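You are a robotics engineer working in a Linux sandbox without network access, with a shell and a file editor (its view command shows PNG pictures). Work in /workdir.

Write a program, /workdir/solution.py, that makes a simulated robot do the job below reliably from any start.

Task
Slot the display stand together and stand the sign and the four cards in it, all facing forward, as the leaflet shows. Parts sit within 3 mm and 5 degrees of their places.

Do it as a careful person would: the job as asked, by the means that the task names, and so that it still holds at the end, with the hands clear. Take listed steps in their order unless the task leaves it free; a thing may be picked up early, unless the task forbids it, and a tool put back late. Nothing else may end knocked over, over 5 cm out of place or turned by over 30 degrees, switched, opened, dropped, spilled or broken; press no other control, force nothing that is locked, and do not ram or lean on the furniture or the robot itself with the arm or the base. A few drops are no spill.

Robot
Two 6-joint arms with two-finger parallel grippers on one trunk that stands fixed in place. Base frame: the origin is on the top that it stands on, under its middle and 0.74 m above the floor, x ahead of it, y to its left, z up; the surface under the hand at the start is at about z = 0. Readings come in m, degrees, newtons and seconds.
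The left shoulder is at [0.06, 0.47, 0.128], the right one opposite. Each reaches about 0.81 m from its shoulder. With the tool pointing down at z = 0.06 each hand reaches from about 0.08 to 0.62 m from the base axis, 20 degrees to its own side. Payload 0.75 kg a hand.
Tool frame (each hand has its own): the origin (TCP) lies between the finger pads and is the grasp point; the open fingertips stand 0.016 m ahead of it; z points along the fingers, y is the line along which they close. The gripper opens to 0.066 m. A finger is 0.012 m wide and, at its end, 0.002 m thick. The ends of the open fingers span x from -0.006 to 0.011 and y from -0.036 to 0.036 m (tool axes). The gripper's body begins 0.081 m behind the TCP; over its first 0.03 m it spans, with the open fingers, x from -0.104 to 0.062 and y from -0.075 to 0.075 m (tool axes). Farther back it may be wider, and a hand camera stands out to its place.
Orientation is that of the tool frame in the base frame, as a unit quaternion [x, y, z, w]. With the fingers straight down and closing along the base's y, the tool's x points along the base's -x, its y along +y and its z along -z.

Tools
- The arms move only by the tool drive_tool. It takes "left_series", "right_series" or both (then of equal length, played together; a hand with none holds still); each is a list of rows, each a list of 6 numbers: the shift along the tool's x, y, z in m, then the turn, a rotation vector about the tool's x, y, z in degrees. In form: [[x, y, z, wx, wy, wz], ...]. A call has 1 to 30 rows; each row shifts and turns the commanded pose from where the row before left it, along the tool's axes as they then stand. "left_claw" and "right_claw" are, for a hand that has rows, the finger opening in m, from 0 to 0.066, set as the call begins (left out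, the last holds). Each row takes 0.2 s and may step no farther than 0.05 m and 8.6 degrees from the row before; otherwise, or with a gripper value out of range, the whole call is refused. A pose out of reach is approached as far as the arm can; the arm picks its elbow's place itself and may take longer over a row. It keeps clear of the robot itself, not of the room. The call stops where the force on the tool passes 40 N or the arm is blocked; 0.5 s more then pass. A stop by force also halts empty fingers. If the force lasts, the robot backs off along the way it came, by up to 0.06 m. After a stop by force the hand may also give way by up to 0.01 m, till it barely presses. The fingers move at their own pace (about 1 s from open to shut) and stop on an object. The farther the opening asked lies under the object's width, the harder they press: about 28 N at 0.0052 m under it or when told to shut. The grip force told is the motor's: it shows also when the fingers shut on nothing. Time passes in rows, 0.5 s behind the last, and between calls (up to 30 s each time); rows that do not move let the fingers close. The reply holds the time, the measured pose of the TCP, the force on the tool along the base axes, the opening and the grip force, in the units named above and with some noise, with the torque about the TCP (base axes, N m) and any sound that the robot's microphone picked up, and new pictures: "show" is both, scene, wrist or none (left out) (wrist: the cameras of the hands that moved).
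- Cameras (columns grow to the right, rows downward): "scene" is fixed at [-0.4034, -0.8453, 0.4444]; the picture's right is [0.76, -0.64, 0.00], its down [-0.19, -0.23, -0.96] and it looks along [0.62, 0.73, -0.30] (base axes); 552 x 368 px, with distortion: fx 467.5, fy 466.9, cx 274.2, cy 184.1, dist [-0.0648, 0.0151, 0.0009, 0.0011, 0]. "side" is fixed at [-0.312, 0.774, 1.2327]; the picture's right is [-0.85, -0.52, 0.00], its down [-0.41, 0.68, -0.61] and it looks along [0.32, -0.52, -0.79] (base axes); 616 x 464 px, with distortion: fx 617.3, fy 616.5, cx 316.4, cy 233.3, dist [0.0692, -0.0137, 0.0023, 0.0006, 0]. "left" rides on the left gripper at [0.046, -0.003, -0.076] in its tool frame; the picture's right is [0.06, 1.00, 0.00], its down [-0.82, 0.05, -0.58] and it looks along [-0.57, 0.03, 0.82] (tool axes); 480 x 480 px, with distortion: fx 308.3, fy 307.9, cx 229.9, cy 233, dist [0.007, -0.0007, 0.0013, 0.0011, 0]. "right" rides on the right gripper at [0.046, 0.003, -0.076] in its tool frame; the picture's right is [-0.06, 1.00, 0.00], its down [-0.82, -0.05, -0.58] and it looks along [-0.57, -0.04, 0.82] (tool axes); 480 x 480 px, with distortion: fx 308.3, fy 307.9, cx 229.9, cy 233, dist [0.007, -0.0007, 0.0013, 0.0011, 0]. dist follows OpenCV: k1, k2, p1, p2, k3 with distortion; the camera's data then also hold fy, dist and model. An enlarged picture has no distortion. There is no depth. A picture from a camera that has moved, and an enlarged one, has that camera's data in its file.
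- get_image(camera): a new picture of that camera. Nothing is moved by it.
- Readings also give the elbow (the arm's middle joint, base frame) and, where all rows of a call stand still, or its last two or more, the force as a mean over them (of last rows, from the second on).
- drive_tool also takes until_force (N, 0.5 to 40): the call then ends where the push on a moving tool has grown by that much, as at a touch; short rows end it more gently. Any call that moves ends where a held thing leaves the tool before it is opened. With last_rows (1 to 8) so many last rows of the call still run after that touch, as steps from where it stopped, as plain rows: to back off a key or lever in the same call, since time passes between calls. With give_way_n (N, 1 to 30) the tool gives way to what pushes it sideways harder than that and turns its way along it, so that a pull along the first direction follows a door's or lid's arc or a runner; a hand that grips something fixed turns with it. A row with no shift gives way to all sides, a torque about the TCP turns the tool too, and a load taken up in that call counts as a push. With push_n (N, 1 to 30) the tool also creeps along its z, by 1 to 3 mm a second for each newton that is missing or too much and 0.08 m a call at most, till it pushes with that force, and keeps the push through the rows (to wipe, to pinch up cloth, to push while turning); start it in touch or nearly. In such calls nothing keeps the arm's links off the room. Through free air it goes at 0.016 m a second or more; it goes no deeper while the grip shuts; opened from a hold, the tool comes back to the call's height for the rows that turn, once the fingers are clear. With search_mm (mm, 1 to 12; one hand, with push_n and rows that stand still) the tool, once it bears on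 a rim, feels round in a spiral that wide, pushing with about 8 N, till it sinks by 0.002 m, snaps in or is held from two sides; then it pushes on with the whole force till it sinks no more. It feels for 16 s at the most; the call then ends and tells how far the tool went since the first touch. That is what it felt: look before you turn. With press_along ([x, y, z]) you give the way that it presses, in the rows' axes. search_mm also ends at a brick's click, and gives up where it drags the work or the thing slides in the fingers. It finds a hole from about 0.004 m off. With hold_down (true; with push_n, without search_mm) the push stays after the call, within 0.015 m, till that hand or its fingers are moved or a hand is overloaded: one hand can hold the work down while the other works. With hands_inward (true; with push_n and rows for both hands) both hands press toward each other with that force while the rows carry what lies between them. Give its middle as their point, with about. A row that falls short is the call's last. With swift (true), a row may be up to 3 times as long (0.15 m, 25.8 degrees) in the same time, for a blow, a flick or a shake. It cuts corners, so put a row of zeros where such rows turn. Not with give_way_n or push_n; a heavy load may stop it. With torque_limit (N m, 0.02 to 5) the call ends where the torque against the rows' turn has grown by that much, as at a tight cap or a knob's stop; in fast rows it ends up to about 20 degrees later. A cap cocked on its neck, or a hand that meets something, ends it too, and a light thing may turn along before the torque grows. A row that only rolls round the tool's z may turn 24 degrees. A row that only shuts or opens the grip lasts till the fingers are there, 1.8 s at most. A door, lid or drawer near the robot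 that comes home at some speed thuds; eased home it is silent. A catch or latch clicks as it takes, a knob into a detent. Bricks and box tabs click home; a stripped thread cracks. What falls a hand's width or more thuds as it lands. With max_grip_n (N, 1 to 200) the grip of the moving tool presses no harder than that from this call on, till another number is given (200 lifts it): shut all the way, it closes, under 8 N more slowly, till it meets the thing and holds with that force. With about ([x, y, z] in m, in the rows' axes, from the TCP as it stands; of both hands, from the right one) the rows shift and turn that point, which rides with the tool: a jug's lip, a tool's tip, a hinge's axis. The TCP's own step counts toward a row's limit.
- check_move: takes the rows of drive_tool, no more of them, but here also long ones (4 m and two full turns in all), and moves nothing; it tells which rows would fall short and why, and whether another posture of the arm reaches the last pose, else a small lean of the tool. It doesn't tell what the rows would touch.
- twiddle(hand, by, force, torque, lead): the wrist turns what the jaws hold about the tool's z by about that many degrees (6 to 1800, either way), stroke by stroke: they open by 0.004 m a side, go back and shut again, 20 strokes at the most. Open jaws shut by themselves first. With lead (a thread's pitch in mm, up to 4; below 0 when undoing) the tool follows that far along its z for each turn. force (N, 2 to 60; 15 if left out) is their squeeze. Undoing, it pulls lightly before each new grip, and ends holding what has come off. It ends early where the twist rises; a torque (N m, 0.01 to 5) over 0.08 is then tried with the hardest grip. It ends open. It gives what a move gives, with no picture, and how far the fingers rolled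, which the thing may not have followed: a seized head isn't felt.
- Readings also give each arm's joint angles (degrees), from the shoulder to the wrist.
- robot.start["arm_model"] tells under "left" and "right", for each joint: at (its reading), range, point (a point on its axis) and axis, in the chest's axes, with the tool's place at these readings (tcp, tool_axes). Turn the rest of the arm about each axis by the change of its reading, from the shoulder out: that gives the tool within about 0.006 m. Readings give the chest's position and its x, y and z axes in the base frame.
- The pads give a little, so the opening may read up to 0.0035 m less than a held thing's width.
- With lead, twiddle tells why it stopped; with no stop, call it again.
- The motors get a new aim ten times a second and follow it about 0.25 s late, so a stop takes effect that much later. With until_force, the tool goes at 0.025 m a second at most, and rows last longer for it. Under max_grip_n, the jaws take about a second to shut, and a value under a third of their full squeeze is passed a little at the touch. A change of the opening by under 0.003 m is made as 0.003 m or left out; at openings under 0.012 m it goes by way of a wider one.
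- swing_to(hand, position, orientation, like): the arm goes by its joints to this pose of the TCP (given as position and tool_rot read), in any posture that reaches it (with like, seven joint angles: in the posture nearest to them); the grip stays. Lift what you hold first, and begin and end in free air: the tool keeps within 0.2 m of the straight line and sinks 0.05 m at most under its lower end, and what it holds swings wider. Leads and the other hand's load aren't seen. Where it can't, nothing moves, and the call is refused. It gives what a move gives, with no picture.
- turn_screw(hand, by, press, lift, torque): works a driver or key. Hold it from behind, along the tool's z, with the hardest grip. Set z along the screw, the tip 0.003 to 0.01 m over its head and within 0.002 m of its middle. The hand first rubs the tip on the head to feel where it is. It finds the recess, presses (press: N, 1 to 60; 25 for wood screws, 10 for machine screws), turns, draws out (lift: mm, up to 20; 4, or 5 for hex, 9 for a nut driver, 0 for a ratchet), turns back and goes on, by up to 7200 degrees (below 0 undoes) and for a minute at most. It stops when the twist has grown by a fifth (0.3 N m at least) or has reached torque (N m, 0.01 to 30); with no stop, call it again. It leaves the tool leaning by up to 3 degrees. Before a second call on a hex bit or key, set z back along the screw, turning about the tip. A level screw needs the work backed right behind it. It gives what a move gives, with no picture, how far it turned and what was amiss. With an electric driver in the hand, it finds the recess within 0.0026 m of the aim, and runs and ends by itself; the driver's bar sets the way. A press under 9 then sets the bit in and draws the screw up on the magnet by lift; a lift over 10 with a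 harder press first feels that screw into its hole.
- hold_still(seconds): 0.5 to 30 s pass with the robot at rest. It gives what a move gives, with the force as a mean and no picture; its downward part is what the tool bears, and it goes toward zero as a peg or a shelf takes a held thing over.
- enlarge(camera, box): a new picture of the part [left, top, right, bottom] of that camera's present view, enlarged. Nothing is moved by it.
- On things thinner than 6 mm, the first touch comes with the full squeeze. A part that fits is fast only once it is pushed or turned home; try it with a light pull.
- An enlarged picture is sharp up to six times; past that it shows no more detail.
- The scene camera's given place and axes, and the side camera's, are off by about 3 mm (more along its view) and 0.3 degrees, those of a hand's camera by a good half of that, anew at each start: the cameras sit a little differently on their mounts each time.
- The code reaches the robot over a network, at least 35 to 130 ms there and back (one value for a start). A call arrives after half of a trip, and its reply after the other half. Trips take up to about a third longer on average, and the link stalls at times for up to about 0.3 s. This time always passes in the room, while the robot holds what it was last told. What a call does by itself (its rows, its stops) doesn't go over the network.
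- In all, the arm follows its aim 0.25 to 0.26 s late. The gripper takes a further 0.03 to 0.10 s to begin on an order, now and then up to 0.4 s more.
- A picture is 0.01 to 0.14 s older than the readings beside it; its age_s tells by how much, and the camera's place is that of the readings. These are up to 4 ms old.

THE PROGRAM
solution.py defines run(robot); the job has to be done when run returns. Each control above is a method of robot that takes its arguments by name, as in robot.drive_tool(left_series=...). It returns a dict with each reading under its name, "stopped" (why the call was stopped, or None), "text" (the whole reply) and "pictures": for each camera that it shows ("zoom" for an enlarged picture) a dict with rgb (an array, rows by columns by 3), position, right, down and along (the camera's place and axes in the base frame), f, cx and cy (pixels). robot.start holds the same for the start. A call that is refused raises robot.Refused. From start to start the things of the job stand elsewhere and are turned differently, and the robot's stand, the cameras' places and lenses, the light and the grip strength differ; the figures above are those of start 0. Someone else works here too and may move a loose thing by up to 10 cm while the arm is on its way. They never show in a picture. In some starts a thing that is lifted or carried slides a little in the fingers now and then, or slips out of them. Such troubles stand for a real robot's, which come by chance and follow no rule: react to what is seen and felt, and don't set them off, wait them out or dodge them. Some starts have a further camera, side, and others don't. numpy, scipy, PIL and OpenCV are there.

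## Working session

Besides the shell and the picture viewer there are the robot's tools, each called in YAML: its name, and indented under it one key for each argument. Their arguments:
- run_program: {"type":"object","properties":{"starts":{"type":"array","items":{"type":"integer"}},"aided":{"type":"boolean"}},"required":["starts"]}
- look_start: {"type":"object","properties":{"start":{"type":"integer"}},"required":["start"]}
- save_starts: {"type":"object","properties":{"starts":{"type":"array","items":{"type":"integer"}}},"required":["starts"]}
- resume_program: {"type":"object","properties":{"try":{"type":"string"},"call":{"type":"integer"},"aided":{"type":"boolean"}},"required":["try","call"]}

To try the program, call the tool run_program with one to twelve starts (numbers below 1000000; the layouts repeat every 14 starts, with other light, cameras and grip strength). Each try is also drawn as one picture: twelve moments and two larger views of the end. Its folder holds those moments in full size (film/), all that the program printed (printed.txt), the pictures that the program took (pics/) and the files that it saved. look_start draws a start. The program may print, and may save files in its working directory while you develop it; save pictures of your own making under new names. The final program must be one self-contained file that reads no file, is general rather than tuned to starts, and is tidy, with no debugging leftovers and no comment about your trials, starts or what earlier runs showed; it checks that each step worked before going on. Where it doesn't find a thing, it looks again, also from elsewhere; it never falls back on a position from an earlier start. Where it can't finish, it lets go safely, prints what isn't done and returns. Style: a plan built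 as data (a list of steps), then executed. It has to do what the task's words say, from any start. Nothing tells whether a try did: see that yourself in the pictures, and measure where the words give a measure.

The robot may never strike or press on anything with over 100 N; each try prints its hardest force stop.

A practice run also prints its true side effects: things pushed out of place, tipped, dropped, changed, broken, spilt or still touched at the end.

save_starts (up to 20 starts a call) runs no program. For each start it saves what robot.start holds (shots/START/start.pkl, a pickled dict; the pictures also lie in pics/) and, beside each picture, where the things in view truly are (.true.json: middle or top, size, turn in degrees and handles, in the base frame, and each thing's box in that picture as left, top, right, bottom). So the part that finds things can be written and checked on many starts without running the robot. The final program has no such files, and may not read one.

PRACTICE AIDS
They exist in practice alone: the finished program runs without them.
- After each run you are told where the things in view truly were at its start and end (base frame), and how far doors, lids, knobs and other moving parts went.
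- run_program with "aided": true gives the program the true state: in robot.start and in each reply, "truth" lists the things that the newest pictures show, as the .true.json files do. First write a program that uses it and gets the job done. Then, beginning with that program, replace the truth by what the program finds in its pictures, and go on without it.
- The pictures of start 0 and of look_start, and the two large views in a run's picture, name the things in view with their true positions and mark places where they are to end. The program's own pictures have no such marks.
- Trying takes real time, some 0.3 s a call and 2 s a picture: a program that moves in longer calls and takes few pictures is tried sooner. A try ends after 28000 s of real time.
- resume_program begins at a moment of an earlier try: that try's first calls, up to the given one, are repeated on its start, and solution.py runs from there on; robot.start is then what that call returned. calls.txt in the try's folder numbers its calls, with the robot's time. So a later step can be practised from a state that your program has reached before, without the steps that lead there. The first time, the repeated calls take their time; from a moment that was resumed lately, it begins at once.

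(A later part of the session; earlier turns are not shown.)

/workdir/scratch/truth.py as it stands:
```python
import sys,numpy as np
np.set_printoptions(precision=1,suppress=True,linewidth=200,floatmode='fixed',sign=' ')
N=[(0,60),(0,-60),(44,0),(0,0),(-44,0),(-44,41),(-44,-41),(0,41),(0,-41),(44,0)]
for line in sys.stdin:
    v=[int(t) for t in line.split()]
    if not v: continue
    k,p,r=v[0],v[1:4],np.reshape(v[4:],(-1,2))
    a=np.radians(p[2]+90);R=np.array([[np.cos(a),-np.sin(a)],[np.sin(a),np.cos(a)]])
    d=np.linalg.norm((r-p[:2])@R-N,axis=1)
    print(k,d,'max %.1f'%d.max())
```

View /workdir/runs/041_start182/film.png

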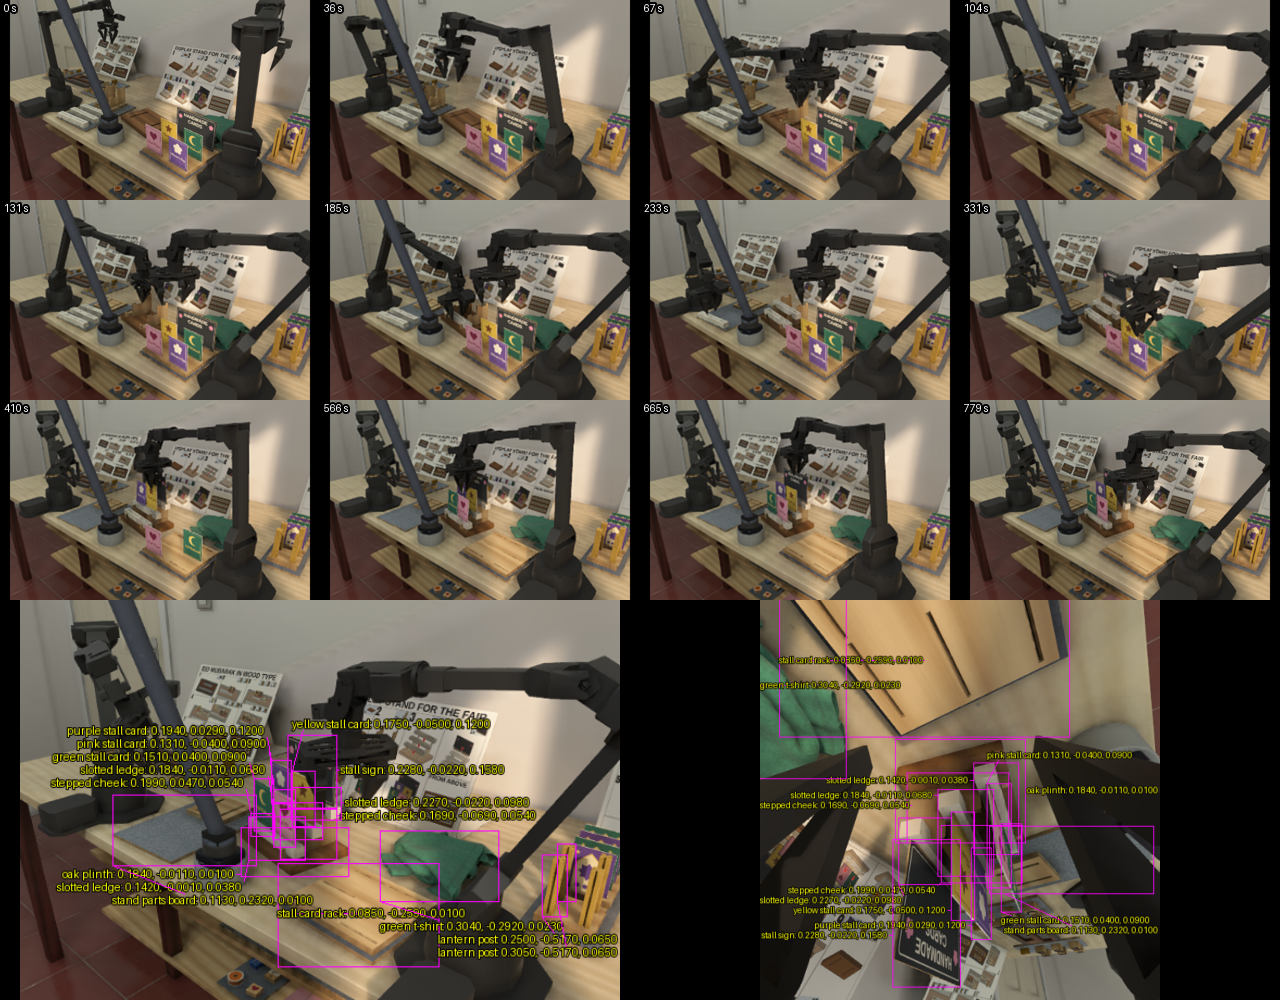

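run_program:
  starts: [183,184,251,3143,27182,61803,141421,299792,424243,577215,707106,918273]

```text
start 183: the program ran to its end; ended at 564 s after 421 calls; force stops 0; side effects: none; picture: runs/042_start183/film.png
truly, at the start (base frame, m): oak plinth middle [0.156, -0.006, 0.01], turned -93.0 degrees; stepped cheek middle [0.212, 0.275, 0.054], turned -88.0 degrees; stepped cheek middle [0.215, 0.205, 0.054], turned -88.0 degrees; slotted ledge middle [0.001, 0.236, 0.019], turned -87.0 degrees; slotted ledge middle [0.057, 0.234, 0.019], turned -90.0 degrees; slotted ledge middle [0.113, 0.232, 0.019], turned -86.0 degrees; green stall card middle [0.072, -0.296, 0.061], turned -97.0 degrees; pink stall card middle [0.015, -0.183, 0.061], turned -97.0 degrees; purple stall card middle [0.002, -0.288, 0.061], turned -97.0 degrees; yellow stall card middle [0.084, -0.191, 0.061], turned -97.0 degrees; stall sign middle [0.151, -0.252, 0.069], turned -97.0 degrees; lantern post middle [0.305, -0.517, 0.065], turned -90.0 degrees; green lantern panel middle [0.39, -0.545, 0.057], turned -90.0 degrees; purple lantern panel middle [0.356, -0.545, 0.057], turned -90.0 degrees; purple lantern panel middle [0.424, -0.545, 0.057], turned -90.0 degrees; green lantern panel middle [0.458, -0.545, 0.057], turned -90.0 degrees
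truly, at the end (base frame, m): oak plinth middle [0.156, -0.006, 0.01], turned -93.0 degrees; stepped cheek middle [0.159, 0.054, 0.054], turned -93.0 degrees; stepped cheek middle [0.153, -0.066, 0.054], turned -93.0 degrees; slotted ledge middle [0.2, -0.008, 0.098], turned -93.0 degrees; slotted ledge middle [0.156, -0.006, 0.068], turned -93.0 degrees; slotted ledge middle [0.112, -0.004, 0.038], turned -93.0 degrees; green stall card middle [0.113, 0.037, 0.09], turned -93.0 degrees; pink stall card middle [0.11, -0.045, 0.09], turned -92.0 degrees; purple stall card middle [0.157, 0.035, 0.12], turned -93.0 degrees; yellow stall card middle [0.154, -0.046, 0.12], turned -93.0 degrees; stall sign middle [0.2, -0.007, 0.158], turned -93.0 degrees; stall card rack middle [0.079, -0.245, 0.01], turned -97.0 degrees; stand parts board middle [0.133, 0.237, 0.01], turned -88.0 degrees; green t-shirt middle [0.304, -0.292, 0.023], its own corners (two of the hem, then the upper outer ends) [[0.215, -0.312, 0.002], [0.285, -0.371, 0.015], [0.359, -0.38, 0.011], [0.269, -0.191, 0.001]], the middle of its top edge [0.411, -0.325, 0.014], 24% lying open; lantern post middle [0.25, -0.517, 0.065], turned -90.0 degrees; crescent type block middle [0.249, 0.429, 0.02], turned -86.0 degrees
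The stand is together, with the sign and the four cards in it.

start 184: the program ran to its end; ended at 570 s after 404 calls; force stops 0; side effects: none; picture: runs/042_start184/film.png
truly, at the start (base frame, m): oak plinth middle [0.14, 0.015, 0.01], turned -96.0 degrees; stepped cheek middle [0.211, 0.293, 0.054], turned -86.0 degrees; stepped cheek middle [0.216, 0.223, 0.054], turned -86.0 degrees; slotted ledge middle [0.002, 0.248, 0.019], turned -85.0 degrees; slotted ledge middle [0.058, 0.247, 0.019], turned -88.0 degrees; slotted ledge middle [0.114, 0.247, 0.019], turned -84.0 degrees; green stall card middle [0.07, -0.305, 0.061], turned -92.0 degrees; pink stall card middle [0.004, -0.197, 0.061], turned -92.0 degrees; purple stall card middle [0.0, -0.303, 0.061], turned -92.0 degrees; yellow stall card middle [0.074, -0.199, 0.061], turned -92.0 degrees; stall sign middle [0.146, -0.255, 0.069], turned -92.0 degrees; letter i type block middle [0.377, 0.495, 0.02], turned -98.0 degrees; letter b type block middle [0.377, 0.429, 0.02], turned -96.0 degrees; brass wedge middle [0.441, 0.495, 0.018], turned -95.0 degrees; lantern post middle [0.305, -0.517, 0.065], turned -90.0 degrees; lantern post middle [0.25, -0.517, 0.065], turned -90.0 degrees
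truly, at the end (base frame, m): oak plinth middle [0.14, 0.015, 0.01], turned -96.0 degrees; stepped cheek middle [0.146, 0.075, 0.054], turned -96.0 degrees; stepped cheek middle [0.134, -0.045, 0.054], turned -96.0 degrees; slotted ledge middle [0.184, 0.011, 0.098], turned -96.0 degrees; slotted ledge middle [0.14, 0.015, 0.068], turned -96.0 degrees; slotted ledge middle [0.096, 0.02, 0.038], turned -96.0 degrees; green stall card middle [0.099, 0.061, 0.09], turned -96.0 degrees; pink stall card middle [0.091, -0.021, 0.09], turned -96.0 degrees; purple stall card middle [0.144, 0.056, 0.12], turned -96.0 degrees; yellow stall card middle [0.136, -0.026, 0.12], turned -96.0 degrees; stall sign middle [0.183, 0.011, 0.158], turned -96.0 degrees; stall card rack middle [0.074, -0.254, 0.01], turned -92.0 degrees; stand parts board middle [0.134, 0.253, 0.01], turned -86.0 degrees; green t-shirt middle [0.304, -0.292, 0.023], its own corners (two of the hem, then the upper outer ends) [[0.215, -0.312, 0.002], [0.285, -0.371, 0.015], [0.359, -0.38, 0.011], [0.269, -0.191, 0.001]], the middle of its top edge [0.411, -0.325, 0.014], 24% lying open; crescent type block middle [0.249, 0.429, 0.02], turned -86.0 degrees; lantern post middle [0.25, -0.517, 0.065], turned -90.0 degrees
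The stand is together, with the sign and the four cards in it.

start 251: the program ran to its end; ended at 605 s after 426 calls; force stops 0; side effects: none; picture: runs/042_start251/film.png
truly, at the start (base frame, m): oak plinth middle [0.197, 0.001, 0.01], turned -83.0 degrees; stepped cheek middle [0.198, 0.288, 0.054], turned -90.0 degrees; stepped cheek middle [0.198, 0.218, 0.054], turned -90.0 degrees; slotted ledge middle [-0.014, 0.259, 0.019], turned -89.0 degrees; slotted ledge middle [0.042, 0.254, 0.019], turned -92.0 degrees; slotted ledge middle [0.098, 0.25, 0.019], turned -89.0 degrees; green stall card middle [0.088, -0.299, 0.061], turned -88.0 degrees; pink stall card middle [0.015, -0.195, 0.061], turned -88.0 degrees; purple stall card middle [0.018, -0.301, 0.061], turned -88.0 degrees; yellow stall card middle [0.085, -0.193, 0.061], turned -88.0 degrees; stall sign middle [0.16, -0.244, 0.069], turned -88.0 degrees; lantern post middle [0.305, -0.517, 0.065], turned -90.0 degrees; green lantern panel middle [0.39, -0.545, 0.057], turned -90.0 degrees; purple lantern panel middle [0.424, -0.545, 0.057], turned -90.0 degrees; purple lantern panel middle [0.356, -0.545, 0.057], turned -90.0 degrees; green lantern panel middle [0.458, -0.545, 0.057], turned -90.0 degrees
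truly, at the end (base frame, m): oak plinth middle [0.197, 0.003, 0.01], turned -83.0 degrees; stepped cheek middle [0.19, 0.062, 0.054], turned -83.0 degrees; stepped cheek middle [0.204, -0.057, 0.054], turned -83.0 degrees; slotted ledge middle [0.241, 0.008, 0.098], turned -83.0 degrees; slotted ledge middle [0.197, 0.002, 0.068], turned -83.0 degrees; slotted ledge middle [0.153, -0.003, 0.038], turned -83.0 degrees; green stall card middle [0.148, 0.038, 0.09], turned -83.0 degrees; pink stall card middle [0.158, -0.043, 0.09], turned -83.0 degrees; purple stall card middle [0.193, 0.043, 0.12], turned -83.0 degrees; yellow stall card middle [0.203, -0.039, 0.12], turned -83.0 degrees; stall sign middle [0.241, 0.008, 0.158], turned -83.0 degrees; stall card rack middle [0.089, -0.246, 0.01], turned -88.0 degrees; stand parts board middle [0.118, 0.254, 0.01], turned -90.0 degrees; green t-shirt middle [0.304, -0.292, 0.023], its own corners (two of the hem, then the upper outer ends) [[0.215, -0.312, 0.002], [0.285, -0.371, 0.015], [0.359, -0.38, 0.011], [0.269, -0.191, 0.001]], the middle of its top edge [0.411, -0.325, 0.014], 24% lying open; lantern post middle [0.25, -0.517, 0.065], turned -90.0 degrees; crescent type block middle [0.249, 0.429, 0.02], turned -86.0 degrees
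top ledge, attempt 1: stopped in row 6 (left hand): the held thing left the tool; the commanded pose is now the measured one
The stand is together, with the sign and the four cards in it.

start 3143: the program ran to its end; ended at 550 s after 405 calls; force stops 0; side effects: none; picture: runs/042_start3143/film.png
truly, at the start (base frame, m): oak plinth middle [0.165, -0.013, 0.01], turned -89.0 degrees; stepped cheek middle [0.209, 0.27, 0.054], turned -94.0 degrees; stepped cheek middle [0.204, 0.2, 0.054], turned -94.0 degrees; slotted ledge middle [-0.005, 0.253, 0.019], turned -93.0 degrees; slotted ledge middle [0.051, 0.245, 0.019], turned -96.0 degrees; slotted ledge middle [0.106, 0.238, 0.019], turned -92.0 degrees; green stall card middle [0.081, -0.311, 0.061], turned -97.0 degrees; pink stall card middle [0.024, -0.198, 0.061], turned -97.0 degrees; purple stall card middle [0.012, -0.303, 0.061], turned -97.0 degrees; yellow stall card middle [0.094, -0.206, 0.061], turned -97.0 degrees; stall sign middle [0.16, -0.268, 0.069], turned -97.0 degrees; letter i type block middle [0.377, 0.495, 0.02], turned -98.0 degrees; letter b type block middle [0.377, 0.429, 0.02], turned -96.0 degrees; brass wedge middle [0.441, 0.495, 0.018], turned -95.0 degrees; letter m type block middle [0.313, 0.495, 0.02], turned -87.0 degrees; letter a type block middle [0.313, 0.429, 0.02], turned -93.0 degrees
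truly, at the end (base frame, m): oak plinth middle [0.165, -0.013, 0.01], turned -89.0 degrees; stepped cheek middle [0.164, 0.047, 0.054], turned -89.0 degrees; stepped cheek middle [0.167, -0.073, 0.054], turned -89.0 degrees; slotted ledge middle [0.21, -0.012, 0.098], turned -89.0 degrees; slotted ledge middle [0.166, -0.012, 0.068], turned -89.0 degrees; slotted ledge middle [0.122, -0.013, 0.038], turned -89.0 degrees; green stall card middle [0.121, 0.028, 0.09], turned -89.0 degrees; pink stall card middle [0.123, -0.054, 0.09], turned -89.0 degrees; purple stall card middle [0.165, 0.028, 0.12], turned -89.0 degrees; yellow stall card middle [0.167, -0.053, 0.12], turned -89.0 degrees; stall sign middle [0.209, -0.012, 0.158], turned -89.0 degrees; stall card rack middle [0.089, -0.259, 0.01], turned -97.0 degrees; stand parts board middle [0.127, 0.24, 0.01], turned -94.0 degrees; green t-shirt middle [0.304, -0.292, 0.023], its own corners (two of the hem, then the upper outer ends) [[0.215, -0.312, 0.002], [0.285, -0.371, 0.015], [0.359, -0.38, 0.011], [0.269, -0.191, 0.001]], the middle of its top edge [0.411, -0.325, 0.014], 24% lying open; lantern post middle [0.25, -0.517, 0.065], turned -90.0 degrees; crescent type block middle [0.249, 0.429, 0.02], turned -86.0 degrees
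The stand is together, with the sign and the four cards in it.

start 27182: the program ran to its end; ended at 542 s after 412 calls; force stops 0; side effects: none; picture: runs/042_start27182/film.png
truly, at the start (base frame, m): oak plinth middle [0.151, -0.011, 0.01], turned -90.0 degrees; stepped cheek middle [0.196, 0.266, 0.054], turned -91.0 degrees; stepped cheek middle [0.195, 0.196, 0.054], turned -91.0 degrees; slotted ledge middle [-0.016, 0.239, 0.019], turned -90.0 degrees; slotted ledge middle [0.039, 0.234, 0.019], turned -93.0 degrees; slotted ledge middle [0.095, 0.229, 0.019], turned -90.0 degrees; green stall card middle [0.064, -0.301, 0.061], turned -93.0 degrees; pink stall card middle [0.0, -0.191, 0.061], turned -93.0 degrees; purple stall card middle [-0.006, -0.297, 0.061], turned -93.0 degrees; yellow stall card middle [0.07, -0.195, 0.061], turned -93.0 degrees; stall sign middle [0.14, -0.252, 0.069], turned -93.0 degrees; lantern post middle [0.305, -0.517, 0.065], turned -90.0 degrees; lantern post middle [0.25, -0.517, 0.065], turned -90.0 degrees; lantern post middle [0.305, -0.573, 0.065], turned -90.0 degrees; purple lantern panel middle [0.356, -0.545, 0.057], turned -90.0 degrees; lantern post middle [0.25, -0.573, 0.065], turned -90.0 degrees
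truly, at the end (base frame, m): oak plinth middle [0.151, -0.011, 0.01], turned -90.0 degrees; stepped cheek middle [0.151, 0.049, 0.054], turned -90.0 degrees; stepped cheek middle [0.151, -0.071, 0.054], turned -90.0 degrees; slotted ledge middle [0.196, -0.011, 0.098], turned -90.0 degrees; slotted ledge middle [0.152, -0.011, 0.068], turned -90.0 degrees; slotted ledge middle [0.108, -0.012, 0.038], turned -90.0 degrees; green stall card middle [0.108, 0.029, 0.09], turned -90.0 degrees; pink stall card middle [0.108, -0.053, 0.09], turned -90.0 degrees; purple stall card middle [0.152, 0.03, 0.12], turned -90.0 degrees; yellow stall card middle [0.152, -0.052, 0.12], turned -90.0 degrees; stall sign middle [0.194, -0.011, 0.158], turned -90.0 degrees; stall card rack middle [0.07, -0.249, 0.01], turned -93.0 degrees; stand parts board middle [0.115, 0.233, 0.01], turned -91.0 degrees; green t-shirt middle [0.304, -0.292, 0.023], its own corners (two of the hem, then the upper outer ends) [[0.215, -0.312, 0.002], [0.285, -0.371, 0.015], [0.359, -0.38, 0.011], [0.269, -0.191, 0.001]], the middle of its top edge [0.411, -0.325, 0.014], 24% lying open; lantern post middle [0.25, -0.517, 0.065], turned -90.0 degrees; crescent type block middle [0.249, 0.429, 0.02], turned -86.0 degrees
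The stand is together, with the sign and the four cards in it.

start 61803: the program ran to its end; ended at 562 s after 422 calls; force stops 0; side effects: none; picture: runs/042_start61803/film.png
truly, at the start (base frame, m): oak plinth middle [0.165, -0.013, 0.01], turned -89.0 degrees; stepped cheek middle [0.209, 0.27, 0.054], turned -94.0 degrees; stepped cheek middle [0.204, 0.2, 0.054], turned -94.0 degrees; slotted ledge middle [-0.005, 0.253, 0.019], turned -93.0 degrees; slotted ledge middle [0.051, 0.245, 0.019], turned -96.0 degrees; slotted ledge middle [0.107, 0.238, 0.019], turned -92.0 degrees; green stall card middle [0.081, -0.311, 0.061], turned -97.0 degrees; pink stall card middle [0.024, -0.198, 0.061], turned -97.0 degrees; purple stall card middle [0.011, -0.303, 0.061], turned -97.0 degrees; yellow stall card middle [0.094, -0.206, 0.061], turned -97.0 degrees; stall sign middle [0.16, -0.268, 0.069], turned -97.0 degrees; letter i type block middle [0.377, 0.495, 0.02], turned -98.0 degrees; letter b type block middle [0.377, 0.429, 0.02], turned -96.0 degrees; green t-shirt middle [0.304, -0.292, 0.023], its own corners (two of the hem, then the upper outer ends) [[0.215, -0.312, 0.002], [0.285, -0.371, 0.015], [0.359, -0.38, 0.011], [0.269, -0.191, 0.001]], the middle of its top edge [0.411, -0.325, 0.014], 24% lying open; brass wedge middle [0.441, 0.495, 0.018], turned -95.0 degrees; letter m type block middle [0.313, 0.495, 0.02], turned -87.0 degrees
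truly, at the end (base frame, m): oak plinth middle [0.165, -0.012, 0.01], turned -89.0 degrees; stepped cheek middle [0.164, 0.049, 0.054], turned -89.0 degrees; stepped cheek middle [0.167, -0.071, 0.054], turned -89.0 degrees; slotted ledge middle [0.209, -0.01, 0.098], turned -89.0 degrees; slotted ledge middle [0.166, -0.011, 0.068], turned -89.0 degrees; slotted ledge middle [0.121, -0.012, 0.038], turned -89.0 degrees; green stall card middle [0.12, 0.03, 0.09], turned -89.0 degrees; pink stall card middle [0.122, -0.053, 0.09], turned -89.0 degrees; purple stall card middle [0.165, 0.031, 0.12], turned -89.0 degrees; yellow stall card middle [0.166, -0.052, 0.12], turned -89.0 degrees; stall sign middle [0.21, -0.01, 0.158], turned -89.0 degrees; stall card rack middle [0.089, -0.259, 0.01], turned -97.0 degrees; stand parts board middle [0.127, 0.24, 0.01], turned -94.0 degrees; green t-shirt middle [0.304, -0.292, 0.023], its own corners (two of the hem, then the upper outer ends) [[0.215, -0.312, 0.002], [0.285, -0.371, 0.015], [0.359, -0.38, 0.011], [0.269, -0.191, 0.001]], the middle of its top edge [0.411, -0.325, 0.014], 24% lying open; lantern post middle [0.25, -0.517, 0.065], turned -90.0 degrees; lantern post middle [0.305, -0.517, 0.065], turned -90.0 degrees
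The stand is together, with the sign and the four cards in it.

start 141421: the program ran to its end; ended at 725 s after 506 calls; force stops 0; side effects: none; picture: runs/042_start141421/film.png
truly, at the start (base frame, m): oak plinth middle [0.165, -0.013, 0.01], turned -89.0 degrees; stepped cheek middle [0.209, 0.27, 0.054], turned -94.0 degrees; stepped cheek middle [0.204, 0.2, 0.054], turned -94.0 degrees; slotted ledge middle [-0.005, 0.253, 0.019], turned -93.0 degrees; slotted ledge middle [0.051, 0.245, 0.019], turned -96.0 degrees; slotted ledge middle [0.107, 0.238, 0.019], turned -92.0 degrees; green stall card middle [0.081, -0.311, 0.061], turned -97.0 degrees; pink stall card middle [0.024, -0.198, 0.061], turned -97.0 degrees; purple stall card middle [0.011, -0.303, 0.061], turned -97.0 degrees; yellow stall card middle [0.094, -0.206, 0.061], turned -97.0 degrees; stall sign middle [0.16, -0.268, 0.069], turned -97.0 degrees; lantern post middle [0.305, -0.517, 0.065], turned -90.0 degrees; lantern post middle [0.25, -0.517, 0.065], turned -90.0 degrees; lantern post middle [0.305, -0.573, 0.065], turned -90.0 degrees; purple lantern panel middle [0.356, -0.545, 0.057], turned -90.0 degrees; lantern post middle [0.25, -0.573, 0.065], turned -90.0 degrees
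truly, at the end (base frame, m): oak plinth middle [0.165, -0.011, 0.01], turned -89.0 degrees; stepped cheek middle [0.164, 0.049, 0.054], turned -89.0 degrees; stepped cheek middle [0.167, -0.071, 0.054], turned -89.0 degrees; slotted ledge middle [0.21, -0.01, 0.098], turned -89.0 degrees; slotted ledge middle [0.166, -0.011, 0.068], turned -89.0 degrees; slotted ledge middle [0.122, -0.012, 0.038], turned -89.0 degrees; green stall card middle [0.121, 0.03, 0.09], turned -89.0 degrees; pink stall card middle [0.122, -0.053, 0.09], turned -89.0 degrees; purple stall card middle [0.165, 0.031, 0.12], turned -89.0 degrees; yellow stall card middle [0.167, -0.051, 0.12], turned -89.0 degrees; stall sign middle [0.211, -0.01, 0.158], turned -89.0 degrees; stall card rack middle [0.089, -0.26, 0.01], turned -97.0 degrees; stand parts board middle [0.127, 0.24, 0.01], turned -94.0 degrees; green t-shirt middle [0.304, -0.292, 0.023], its own corners (two of the hem, then the upper outer ends) [[0.215, -0.312, 0.002], [0.285, -0.371, 0.015], [0.359, -0.38, 0.011], [0.269, -0.191, 0.001]], the middle of its top edge [0.411, -0.325, 0.014], 24% lying open; lantern post middle [0.25, -0.517, 0.065], turned -90.0 degrees; lantern post middle [0.305, -0.517, 0.065], turned -90.0 degrees
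The stand is together, with the sign and the four cards in it.

start 299792: the program ran to its end; ended at 666 s after 496 calls; force stops 0; side effects: none; picture: runs/042_start299792/film.png
truly, at the start (base frame, m): oak plinth middle [0.165, -0.002, 0.01], turned -86.0 degrees; stepped cheek middle [0.212, 0.28, 0.054], turned -88.0 degrees; stepped cheek middle [0.215, 0.21, 0.054], turned -88.0 degrees; slotted ledge middle [0.002, 0.242, 0.019], turned -87.0 degrees; slotted ledge middle [0.058, 0.24, 0.019], turned -90.0 degrees; slotted ledge middle [0.114, 0.238, 0.019], turned -87.0 degrees; green stall card middle [0.097, -0.294, 0.061], turned -89.0 degrees; pink stall card middle [0.024, -0.189, 0.061], turned -89.0 degrees; purple stall card middle [0.027, -0.295, 0.061], turned -89.0 degrees; yellow stall card middle [0.094, -0.188, 0.061], turned -89.0 degrees; stall sign middle [0.169, -0.239, 0.069], turned -89.0 degrees; lantern post middle [0.305, -0.517, 0.065], turned -90.0 degrees; lantern post middle [0.25, -0.517, 0.065], turned -90.0 degrees; purple lantern panel middle [0.356, -0.545, 0.057], turned -90.0 degrees; green lantern panel middle [0.39, -0.545, 0.057], turned -90.0 degrees; purple lantern panel middle [0.424, -0.545, 0.057], turned -90.0 degrees
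truly, at the end (base frame, m): oak plinth middle [0.165, -0.002, 0.01], turned -86.0 degrees; stepped cheek middle [0.162, 0.058, 0.054], turned -86.0 degrees; stepped cheek middle [0.17, -0.061, 0.054], turned -86.0 degrees; slotted ledge middle [0.21, 0.002, 0.098], turned -86.0 degrees; slotted ledge middle [0.166, -0.001, 0.068], turned -86.0 degrees; slotted ledge middle [0.122, -0.004, 0.038], turned -86.0 degrees; green stall card middle [0.119, 0.037, 0.09], turned -86.0 degrees; pink stall card middle [0.124, -0.045, 0.09], turned -86.0 degrees; purple stall card middle [0.162, 0.04, 0.12], turned -86.0 degrees; yellow stall card middle [0.169, -0.042, 0.12], turned -86.0 degrees; stall sign middle [0.211, 0.002, 0.158], turned -86.0 degrees; stall card rack middle [0.098, -0.241, 0.01], turned -89.0 degrees; stand parts board middle [0.134, 0.243, 0.01], turned -88.0 degrees; green t-shirt middle [0.304, -0.292, 0.023], its own corners (two of the hem, then the upper outer ends) [[0.215, -0.312, 0.002], [0.285, -0.371, 0.015], [0.359, -0.38, 0.011], [0.269, -0.191, 0.001]], the middle of its top edge [0.411, -0.325, 0.014], 24% lying open; lantern post middle [0.25, -0.517, 0.065], turned -90.0 degrees; crescent type block middle [0.249, 0.429, 0.02], turned -86.0 degrees
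The stand is together, with the sign and the four cards in it.

start 424243: the program ran to its end; ended at 629 s after 457 calls; force stops 0; side effects: none; picture: runs/042_start424243/film.png
truly, at the start (base frame, m): oak plinth middle [0.156, -0.006, 0.01], turned -93.0 degrees; stepped cheek middle [0.212, 0.275, 0.054], turned -88.0 degrees; stepped cheek middle [0.214, 0.205, 0.054], turned -88.0 degrees; slotted ledge middle [0.001, 0.236, 0.019], turned -87.0 degrees; slotted ledge middle [0.057, 0.234, 0.019], turned -90.0 degrees; slotted ledge middle [0.113, 0.232, 0.019], turned -86.0 degrees; green stall card middle [0.072, -0.296, 0.061], turned -97.0 degrees; pink stall card middle [0.015, -0.183, 0.061], turned -97.0 degrees; purple stall card middle [0.002, -0.288, 0.061], turned -97.0 degrees; yellow stall card middle [0.084, -0.191, 0.061], turned -97.0 degrees; stall sign middle [0.151, -0.252, 0.069], turned -97.0 degrees; lantern post middle [0.305, -0.517, 0.065], turned -90.0 degrees; lantern post middle [0.25, -0.517, 0.065], turned -90.0 degrees; purple lantern panel middle [0.356, -0.545, 0.057], turned -90.0 degrees; lantern post middle [0.305, -0.573, 0.065], turned -90.0 degrees; green lantern panel middle [0.39, -0.545, 0.057], turned -90.0 degrees
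truly, at the end (base frame, m): oak plinth middle [0.156, -0.005, 0.01], turned -92.0 degrees; stepped cheek middle [0.159, 0.055, 0.054], turned -92.0 degrees; stepped cheek middle [0.154, -0.065, 0.054], turned -92.0 degrees; slotted ledge middle [0.201, -0.006, 0.098], turned -92.0 degrees; slotted ledge middle [0.157, -0.004, 0.068], turned -92.0 degrees; slotted ledge middle [0.113, -0.002, 0.038], turned -92.0 degrees; green stall card middle [0.114, 0.038, 0.09], turned -92.0 degrees; pink stall card middle [0.111, -0.043, 0.09], turned -92.0 degrees; purple stall card middle [0.159, 0.037, 0.12], turned -92.0 degrees; yellow stall card middle [0.155, -0.045, 0.12], turned -92.0 degrees; stall sign middle [0.2, -0.007, 0.158], turned -92.0 degrees; stall card rack middle [0.08, -0.244, 0.01], turned -97.0 degrees; stand parts board middle [0.133, 0.237, 0.01], turned -88.0 degrees; green t-shirt middle [0.304, -0.292, 0.023], its own corners (two of the hem, then the upper outer ends) [[0.215, -0.312, 0.002], [0.285, -0.371, 0.015], [0.359, -0.38, 0.011], [0.269, -0.191, 0.001]], the middle of its top edge [0.411, -0.325, 0.014], 24% lying open; lantern post middle [0.25, -0.517, 0.065], turned -90.0 degrees; crescent type block middle [0.249, 0.429, 0.02], turned -86.0 degrees
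middle ledge, attempt 1: the middle ledge is not where it was
The stand is together, with the sign and the four cards in it.

start 577215: the program ran to its end; ended at 569 s after 435 calls; force stops 0; side effects: none; picture: runs/042_start577215/film.png
truly, at the start (base frame, m): oak plinth middle [0.185, -0.006, 0.01], turned -90.0 degrees; stepped cheek middle [0.195, 0.28, 0.054], turned -85.0 degrees; stepped cheek middle [0.201, 0.21, 0.054], turned -85.0 degrees; slotted ledge middle [-0.014, 0.231, 0.019], turned -84.0 degrees; slotted ledge middle [0.042, 0.232, 0.019], turned -87.0 degrees; slotted ledge middle [0.099, 0.232, 0.019], turned -84.0 degrees; green stall card middle [0.062, -0.303, 0.061], turned -94.0 degrees; pink stall card middle [0.0, -0.192, 0.061], turned -94.0 degrees; purple stall card middle [-0.008, -0.298, 0.061], turned -94.0 degrees; yellow stall card middle [0.07, -0.198, 0.061], turned -94.0 degrees; stall sign middle [0.139, -0.256, 0.069], turned -94.0 degrees; lantern post middle [0.305, -0.517, 0.065], turned -90.0 degrees; purple lantern panel middle [0.356, -0.545, 0.057], turned -90.0 degrees; green lantern panel middle [0.39, -0.545, 0.057], turned -90.0 degrees; purple lantern panel middle [0.424, -0.545, 0.057], turned -90.0 degrees; lantern post middle [0.305, -0.573, 0.065], turned -90.0 degrees
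truly, at the end (base frame, m): oak plinth middle [0.185, -0.005, 0.01], turned -90.0 degrees; stepped cheek middle [0.185, 0.055, 0.054], turned -90.0 degrees; stepped cheek middle [0.186, -0.065, 0.054], turned -90.0 degrees; slotted ledge middle [0.23, -0.004, 0.098], turned -90.0 degrees; slotted ledge middle [0.186, -0.004, 0.068], turned -90.0 degrees; slotted ledge middle [0.141, -0.005, 0.038], turned -90.0 degrees; green stall card middle [0.141, 0.037, 0.09], turned -90.0 degrees; pink stall card middle [0.141, -0.045, 0.09], turned -90.0 degrees; purple stall card middle [0.186, 0.037, 0.12], turned -90.0 degrees; yellow stall card middle [0.186, -0.046, 0.12], turned -90.0 degrees; stall sign middle [0.23, -0.004, 0.158], turned -90.0 degrees; stall card rack middle [0.069, -0.254, 0.01], turned -94.0 degrees; stand parts board middle [0.118, 0.238, 0.01], turned -85.0 degrees; green t-shirt middle [0.304, -0.292, 0.023], its own corners (two of the hem, then the upper outer ends) [[0.215, -0.312, 0.002], [0.285, -0.371, 0.015], [0.359, -0.38, 0.011], [0.269, -0.191, 0.001]], the middle of its top edge [0.411, -0.325, 0.014], 24% lying open; lantern post middle [0.25, -0.517, 0.065], turned -90.0 degrees; crescent type block middle [0.249, 0.429, 0.02], turned -86.0 degrees
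The stand is together, with the sign and the four cards in it.

start 707106: the program ran to its end; ended at 546 s after 393 calls; force stops 0; side effects: none; picture: runs/042_start707106/film.png
truly, at the start (base frame, m): oak plinth middle [0.151, -0.011, 0.01], turned -90.0 degrees; stepped cheek middle [0.196, 0.266, 0.054], turned -91.0 degrees; stepped cheek middle [0.195, 0.196, 0.054], turned -91.0 degrees; slotted ledge middle [-0.017, 0.239, 0.019], turned -90.0 degrees; slotted ledge middle [0.039, 0.234, 0.019], turned -93.0 degrees; slotted ledge middle [0.095, 0.229, 0.019], turned -90.0 degrees; green stall card middle [0.064, -0.301, 0.061], turned -93.0 degrees; pink stall card middle [0.0, -0.191, 0.061], turned -93.0 degrees; purple stall card middle [-0.006, -0.297, 0.061], turned -93.0 degrees; yellow stall card middle [0.07, -0.195, 0.061], turned -93.0 degrees; stall sign middle [0.14, -0.252, 0.069], turned -93.0 degrees; letter i type block middle [0.377, 0.495, 0.02], turned -98.0 degrees; letter b type block middle [0.377, 0.429, 0.02], turned -96.0 degrees; brass wedge middle [0.441, 0.495, 0.018], turned -95.0 degrees; green t-shirt middle [0.304, -0.292, 0.023], its own corners (two of the hem, then the upper outer ends) [[0.215, -0.312, 0.002], [0.285, -0.371, 0.015], [0.359, -0.38, 0.011], [0.269, -0.191, 0.001]], the middle of its top edge [0.411, -0.325, 0.014], 24% lying open; letter m type block middle [0.313, 0.495, 0.02], turned -87.0 degrees
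truly, at the end (base frame, m): oak plinth middle [0.151, -0.011, 0.01], turned -90.0 degrees; stepped cheek middle [0.151, 0.049, 0.054], turned -90.0 degrees; stepped cheek middle [0.151, -0.071, 0.054], turned -90.0 degrees; slotted ledge middle [0.194, -0.011, 0.098], turned -90.0 degrees; slotted ledge middle [0.15, -0.011, 0.068], turned -90.0 degrees; slotted ledge middle [0.107, -0.011, 0.038], turned -90.0 degrees; green stall card middle [0.107, 0.03, 0.09], turned -90.0 degrees; pink stall card middle [0.107, -0.052, 0.09], turned -90.0 degrees; purple stall card middle [0.15, 0.03, 0.12], turned -90.0 degrees; yellow stall card middle [0.15, -0.052, 0.12], turned -90.0 degrees; stall sign middle [0.196, -0.012, 0.158], turned -90.0 degrees; stall card rack middle [0.068, -0.25, 0.01], turned -93.0 degrees; stand parts board middle [0.115, 0.233, 0.01], turned -91.0 degrees; green t-shirt middle [0.304, -0.292, 0.023], its own corners (two of the hem, then the upper outer ends) [[0.215, -0.312, 0.002], [0.285, -0.371, 0.015], [0.359, -0.38, 0.011], [0.269, -0.191, 0.001]], the middle of its top edge [0.411, -0.325, 0.014], 24% lying open; lantern post middle [0.25, -0.517, 0.065], turned -90.0 degrees; crescent type block middle [0.249, 0.429, 0.02], turned -86.0 degrees
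The stand is together, with the sign and the four cards in it.

start 918273: the program ran to its end; ended at 617 s after 465 calls; force stops 0; side effects: none; picture: runs/042_start918273/film.png
truly, at the start (base frame, m): oak plinth middle [0.197, 0.001, 0.01], turned -83.0 degrees; stepped cheek middle [0.198, 0.288, 0.054], turned -90.0 degrees; stepped cheek middle [0.198, 0.218, 0.054], turned -90.0 degrees; slotted ledge middle [-0.014, 0.259, 0.019], turned -89.0 degrees; slotted ledge middle [0.042, 0.254, 0.019], turned -92.0 degrees; slotted ledge middle [0.098, 0.25, 0.019], turned -89.0 degrees; green stall card middle [0.088, -0.299, 0.061], turned -88.0 degrees; pink stall card middle [0.015, -0.195, 0.061], turned -88.0 degrees; purple stall card middle [0.018, -0.301, 0.061], turned -88.0 degrees; yellow stall card middle [0.085, -0.193, 0.061], turned -88.0 degrees; stall sign middle [0.16, -0.244, 0.069], turned -88.0 degrees; display stand leaflet middle [0.505, 0.13, 0.133], turned -91.0 degrees; lantern post middle [0.305, -0.517, 0.065], turned -90.0 degrees; lantern post middle [0.25, -0.517, 0.065], turned -90.0 degrees; purple lantern panel middle [0.356, -0.545, 0.057], turned -90.0 degrees; green lantern panel middle [0.39, -0.545, 0.057], turned -90.0 degrees
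truly, at the end (base frame, m): oak plinth middle [0.197, 0.001, 0.01], turned -83.0 degrees; stepped cheek middle [0.19, 0.061, 0.054], turned -83.0 degrees; stepped cheek middle [0.204, -0.058, 0.054], turned -83.0 degrees; slotted ledge middle [0.241, 0.007, 0.098], turned -83.0 degrees; slotted ledge middle [0.197, 0.001, 0.068], turned -83.0 degrees; slotted ledge middle [0.153, -0.004, 0.038], turned -83.0 degrees; green stall card middle [0.149, 0.037, 0.09], turned -83.0 degrees; pink stall card middle [0.159, -0.044, 0.09], turned -83.0 degrees; purple stall card middle [0.192, 0.043, 0.12], turned -83.0 degrees; yellow stall card middle [0.202, -0.039, 0.12], turned -83.0 degrees; stall sign middle [0.24, 0.007, 0.158], turned -83.0 degrees; stall card rack middle [0.089, -0.247, 0.01], turned -88.0 degrees; stand parts board middle [0.118, 0.254, 0.01], turned -90.0 degrees; green t-shirt middle [0.304, -0.292, 0.023], its own corners (two of the hem, then the upper outer ends) [[0.215, -0.312, 0.002], [0.285, -0.371, 0.015], [0.359, -0.38, 0.011], [0.269, -0.191, 0.001]], the middle of its top edge [0.411, -0.325, 0.014], 24% lying open; lantern post middle [0.25, -0.517, 0.065], turned -90.0 degrees; crescent type block middle [0.249, 0.429, 0.02], turned -86.0 degrees
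The stand is together, with the sign and the four cards in it.
```

```bash
cd /workdir && python3 scratch/truth.py <<'E'
183 156 -6 -93 159 54 153 -66 200 -8 156 -6 112 -4 113 37 110 -45 157 35 154 -46 200 -7
184 140 15 -96 146 75 134 -45 184 11 140 15 96 20 99 61 91 -21 144 56 136 -26 183 11
251 197 3 -83 190 62 204 -57 241 8 197 2 153 -3 148 38 158 -43 193 43 203 -39 241 8
3143 165 -13 -89 164 47 167 -73 210 -12 166 -12 122 -13 121 28 123 -54 165 28 167 -53 209 -12
27182 151 -11 -90 151 49 151 -71 196 -11 152 -11 108 -12 108 29 108 -53 152 30 152 -52 194 -11
61803 165 -12 -89 164 49 167 -71 209 -10 166 -11 121 -12 120 30 122 -53 165 31 166 -52 210 -10
141421 165 -11 -89 164 49 167 -71 210 -10 166 -11 122 -12 121 30 122 -53 165 31 167 -51 211 -10
299792 165 -2 -86 162 58 170 -61 210 2 166 -1 122 -4 119 37 124 -45 162 40 169 -42 211 2
424243 156 -5 -92 159 55 154 -65 201 -6 157 -4 113 -2 114 38 111 -43 159 37 155 -45 200 -7
577215 185 -5 -90 185 55 186 -65 230 -4 186 -4 141 -5 141 37 141 -45 186 37 186 -46 230 -4
707106 151 -11 -90 151 49 151 -71 194 -11 150 -11 107 -11 107 30 107 -52 150 30 150 -52 196 -12
918273 197 1 -83 190 61 204 -58 241 7 197 1 153 -4 149 37 159 -44 192 43 202 -39 240 7
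E
cmp solution.py old/final3.py && cmp solution.py runs/042_start251/solution.py && echo same; grep -i "thud\|sound\|heard" runs/04[12]_start*/calls.txt | cut -c1-220 | head; ls runs/042_start251/film
```

```text
183 [ 0.2  0.2  0.3  0.0  0.3  1.2  0.4  1.1  1.0  1.3] max 1.3
184 [ 0.4  0.4  0.6  0.0  0.5  1.6  1.0  0.4  0.4  1.0] max 1.6
251 [ 0.6  0.5  0.5  1.0  0.7  0.5  0.3  1.2  1.6  0.5] max 1.6
3143 [ 0.0  1.0  1.0  1.4  1.3  1.0  1.5  0.7  1.6  0.2] max 1.6
27182 [ 0.0  0.0  1.0  1.0  1.4  1.4  1.4  1.0  1.0  1.0] max 1.4
61803 [ 1.0  1.4  1.2  1.4  0.8  1.8  0.8  2.1  1.0  1.6] max 2.1
141421 [ 0.0  1.0  1.0  1.0  1.0  1.0  0.4  1.2  1.6  2.0] max 2.0
299792 [ 1.2  1.2  1.4  1.4  1.4  1.4  1.0  1.1  1.5  2.3] max 2.3
424243 [ 0.9  0.1  1.2  1.4  1.8  0.7  1.5  1.9  1.1  0.5] max 1.9
577215 [ 0.0  1.0  1.4  1.4  0.0  1.0  1.0  1.4  1.0  1.4] max 1.4
707106 [ 0.0  0.0  1.0  1.0  0.0  0.0  0.0  1.0  1.0  1.4] max 1.4
918273 [ 0.5  0.6  0.7  0.0  0.5  0.9  1.3  1.3  0.7  0.9] max 1.3
same
00_0s.png
01_26s.png
02_54s.png
03_89s.png
04_114s.png
05_143s.png
06_179s.png
07_237s.png
08_296s.png
09_413s.png
10_512s.png
11_605s.png
```

View /workdir/runs/042_start251/film.png

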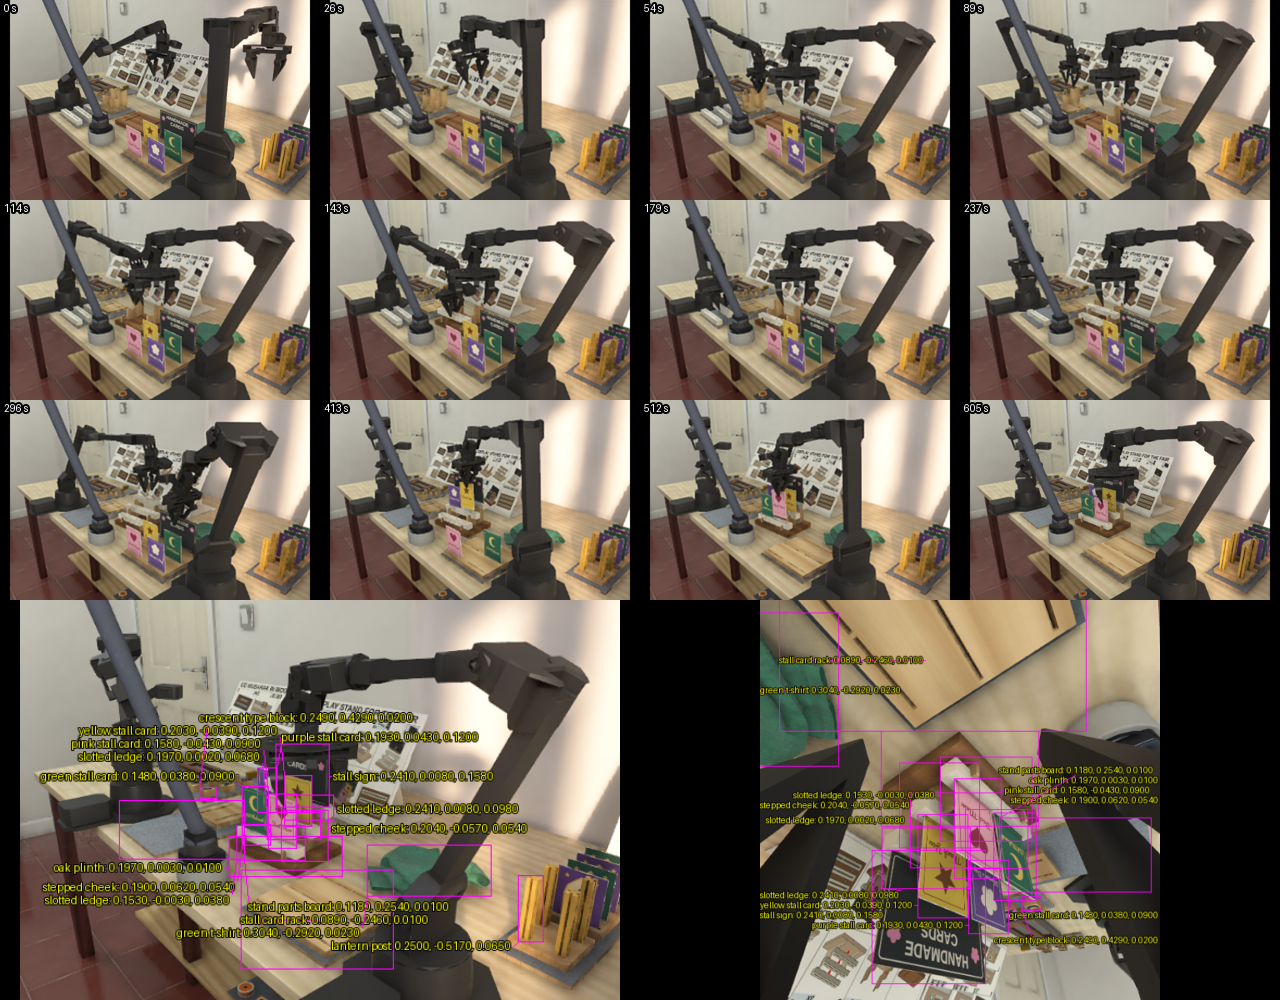

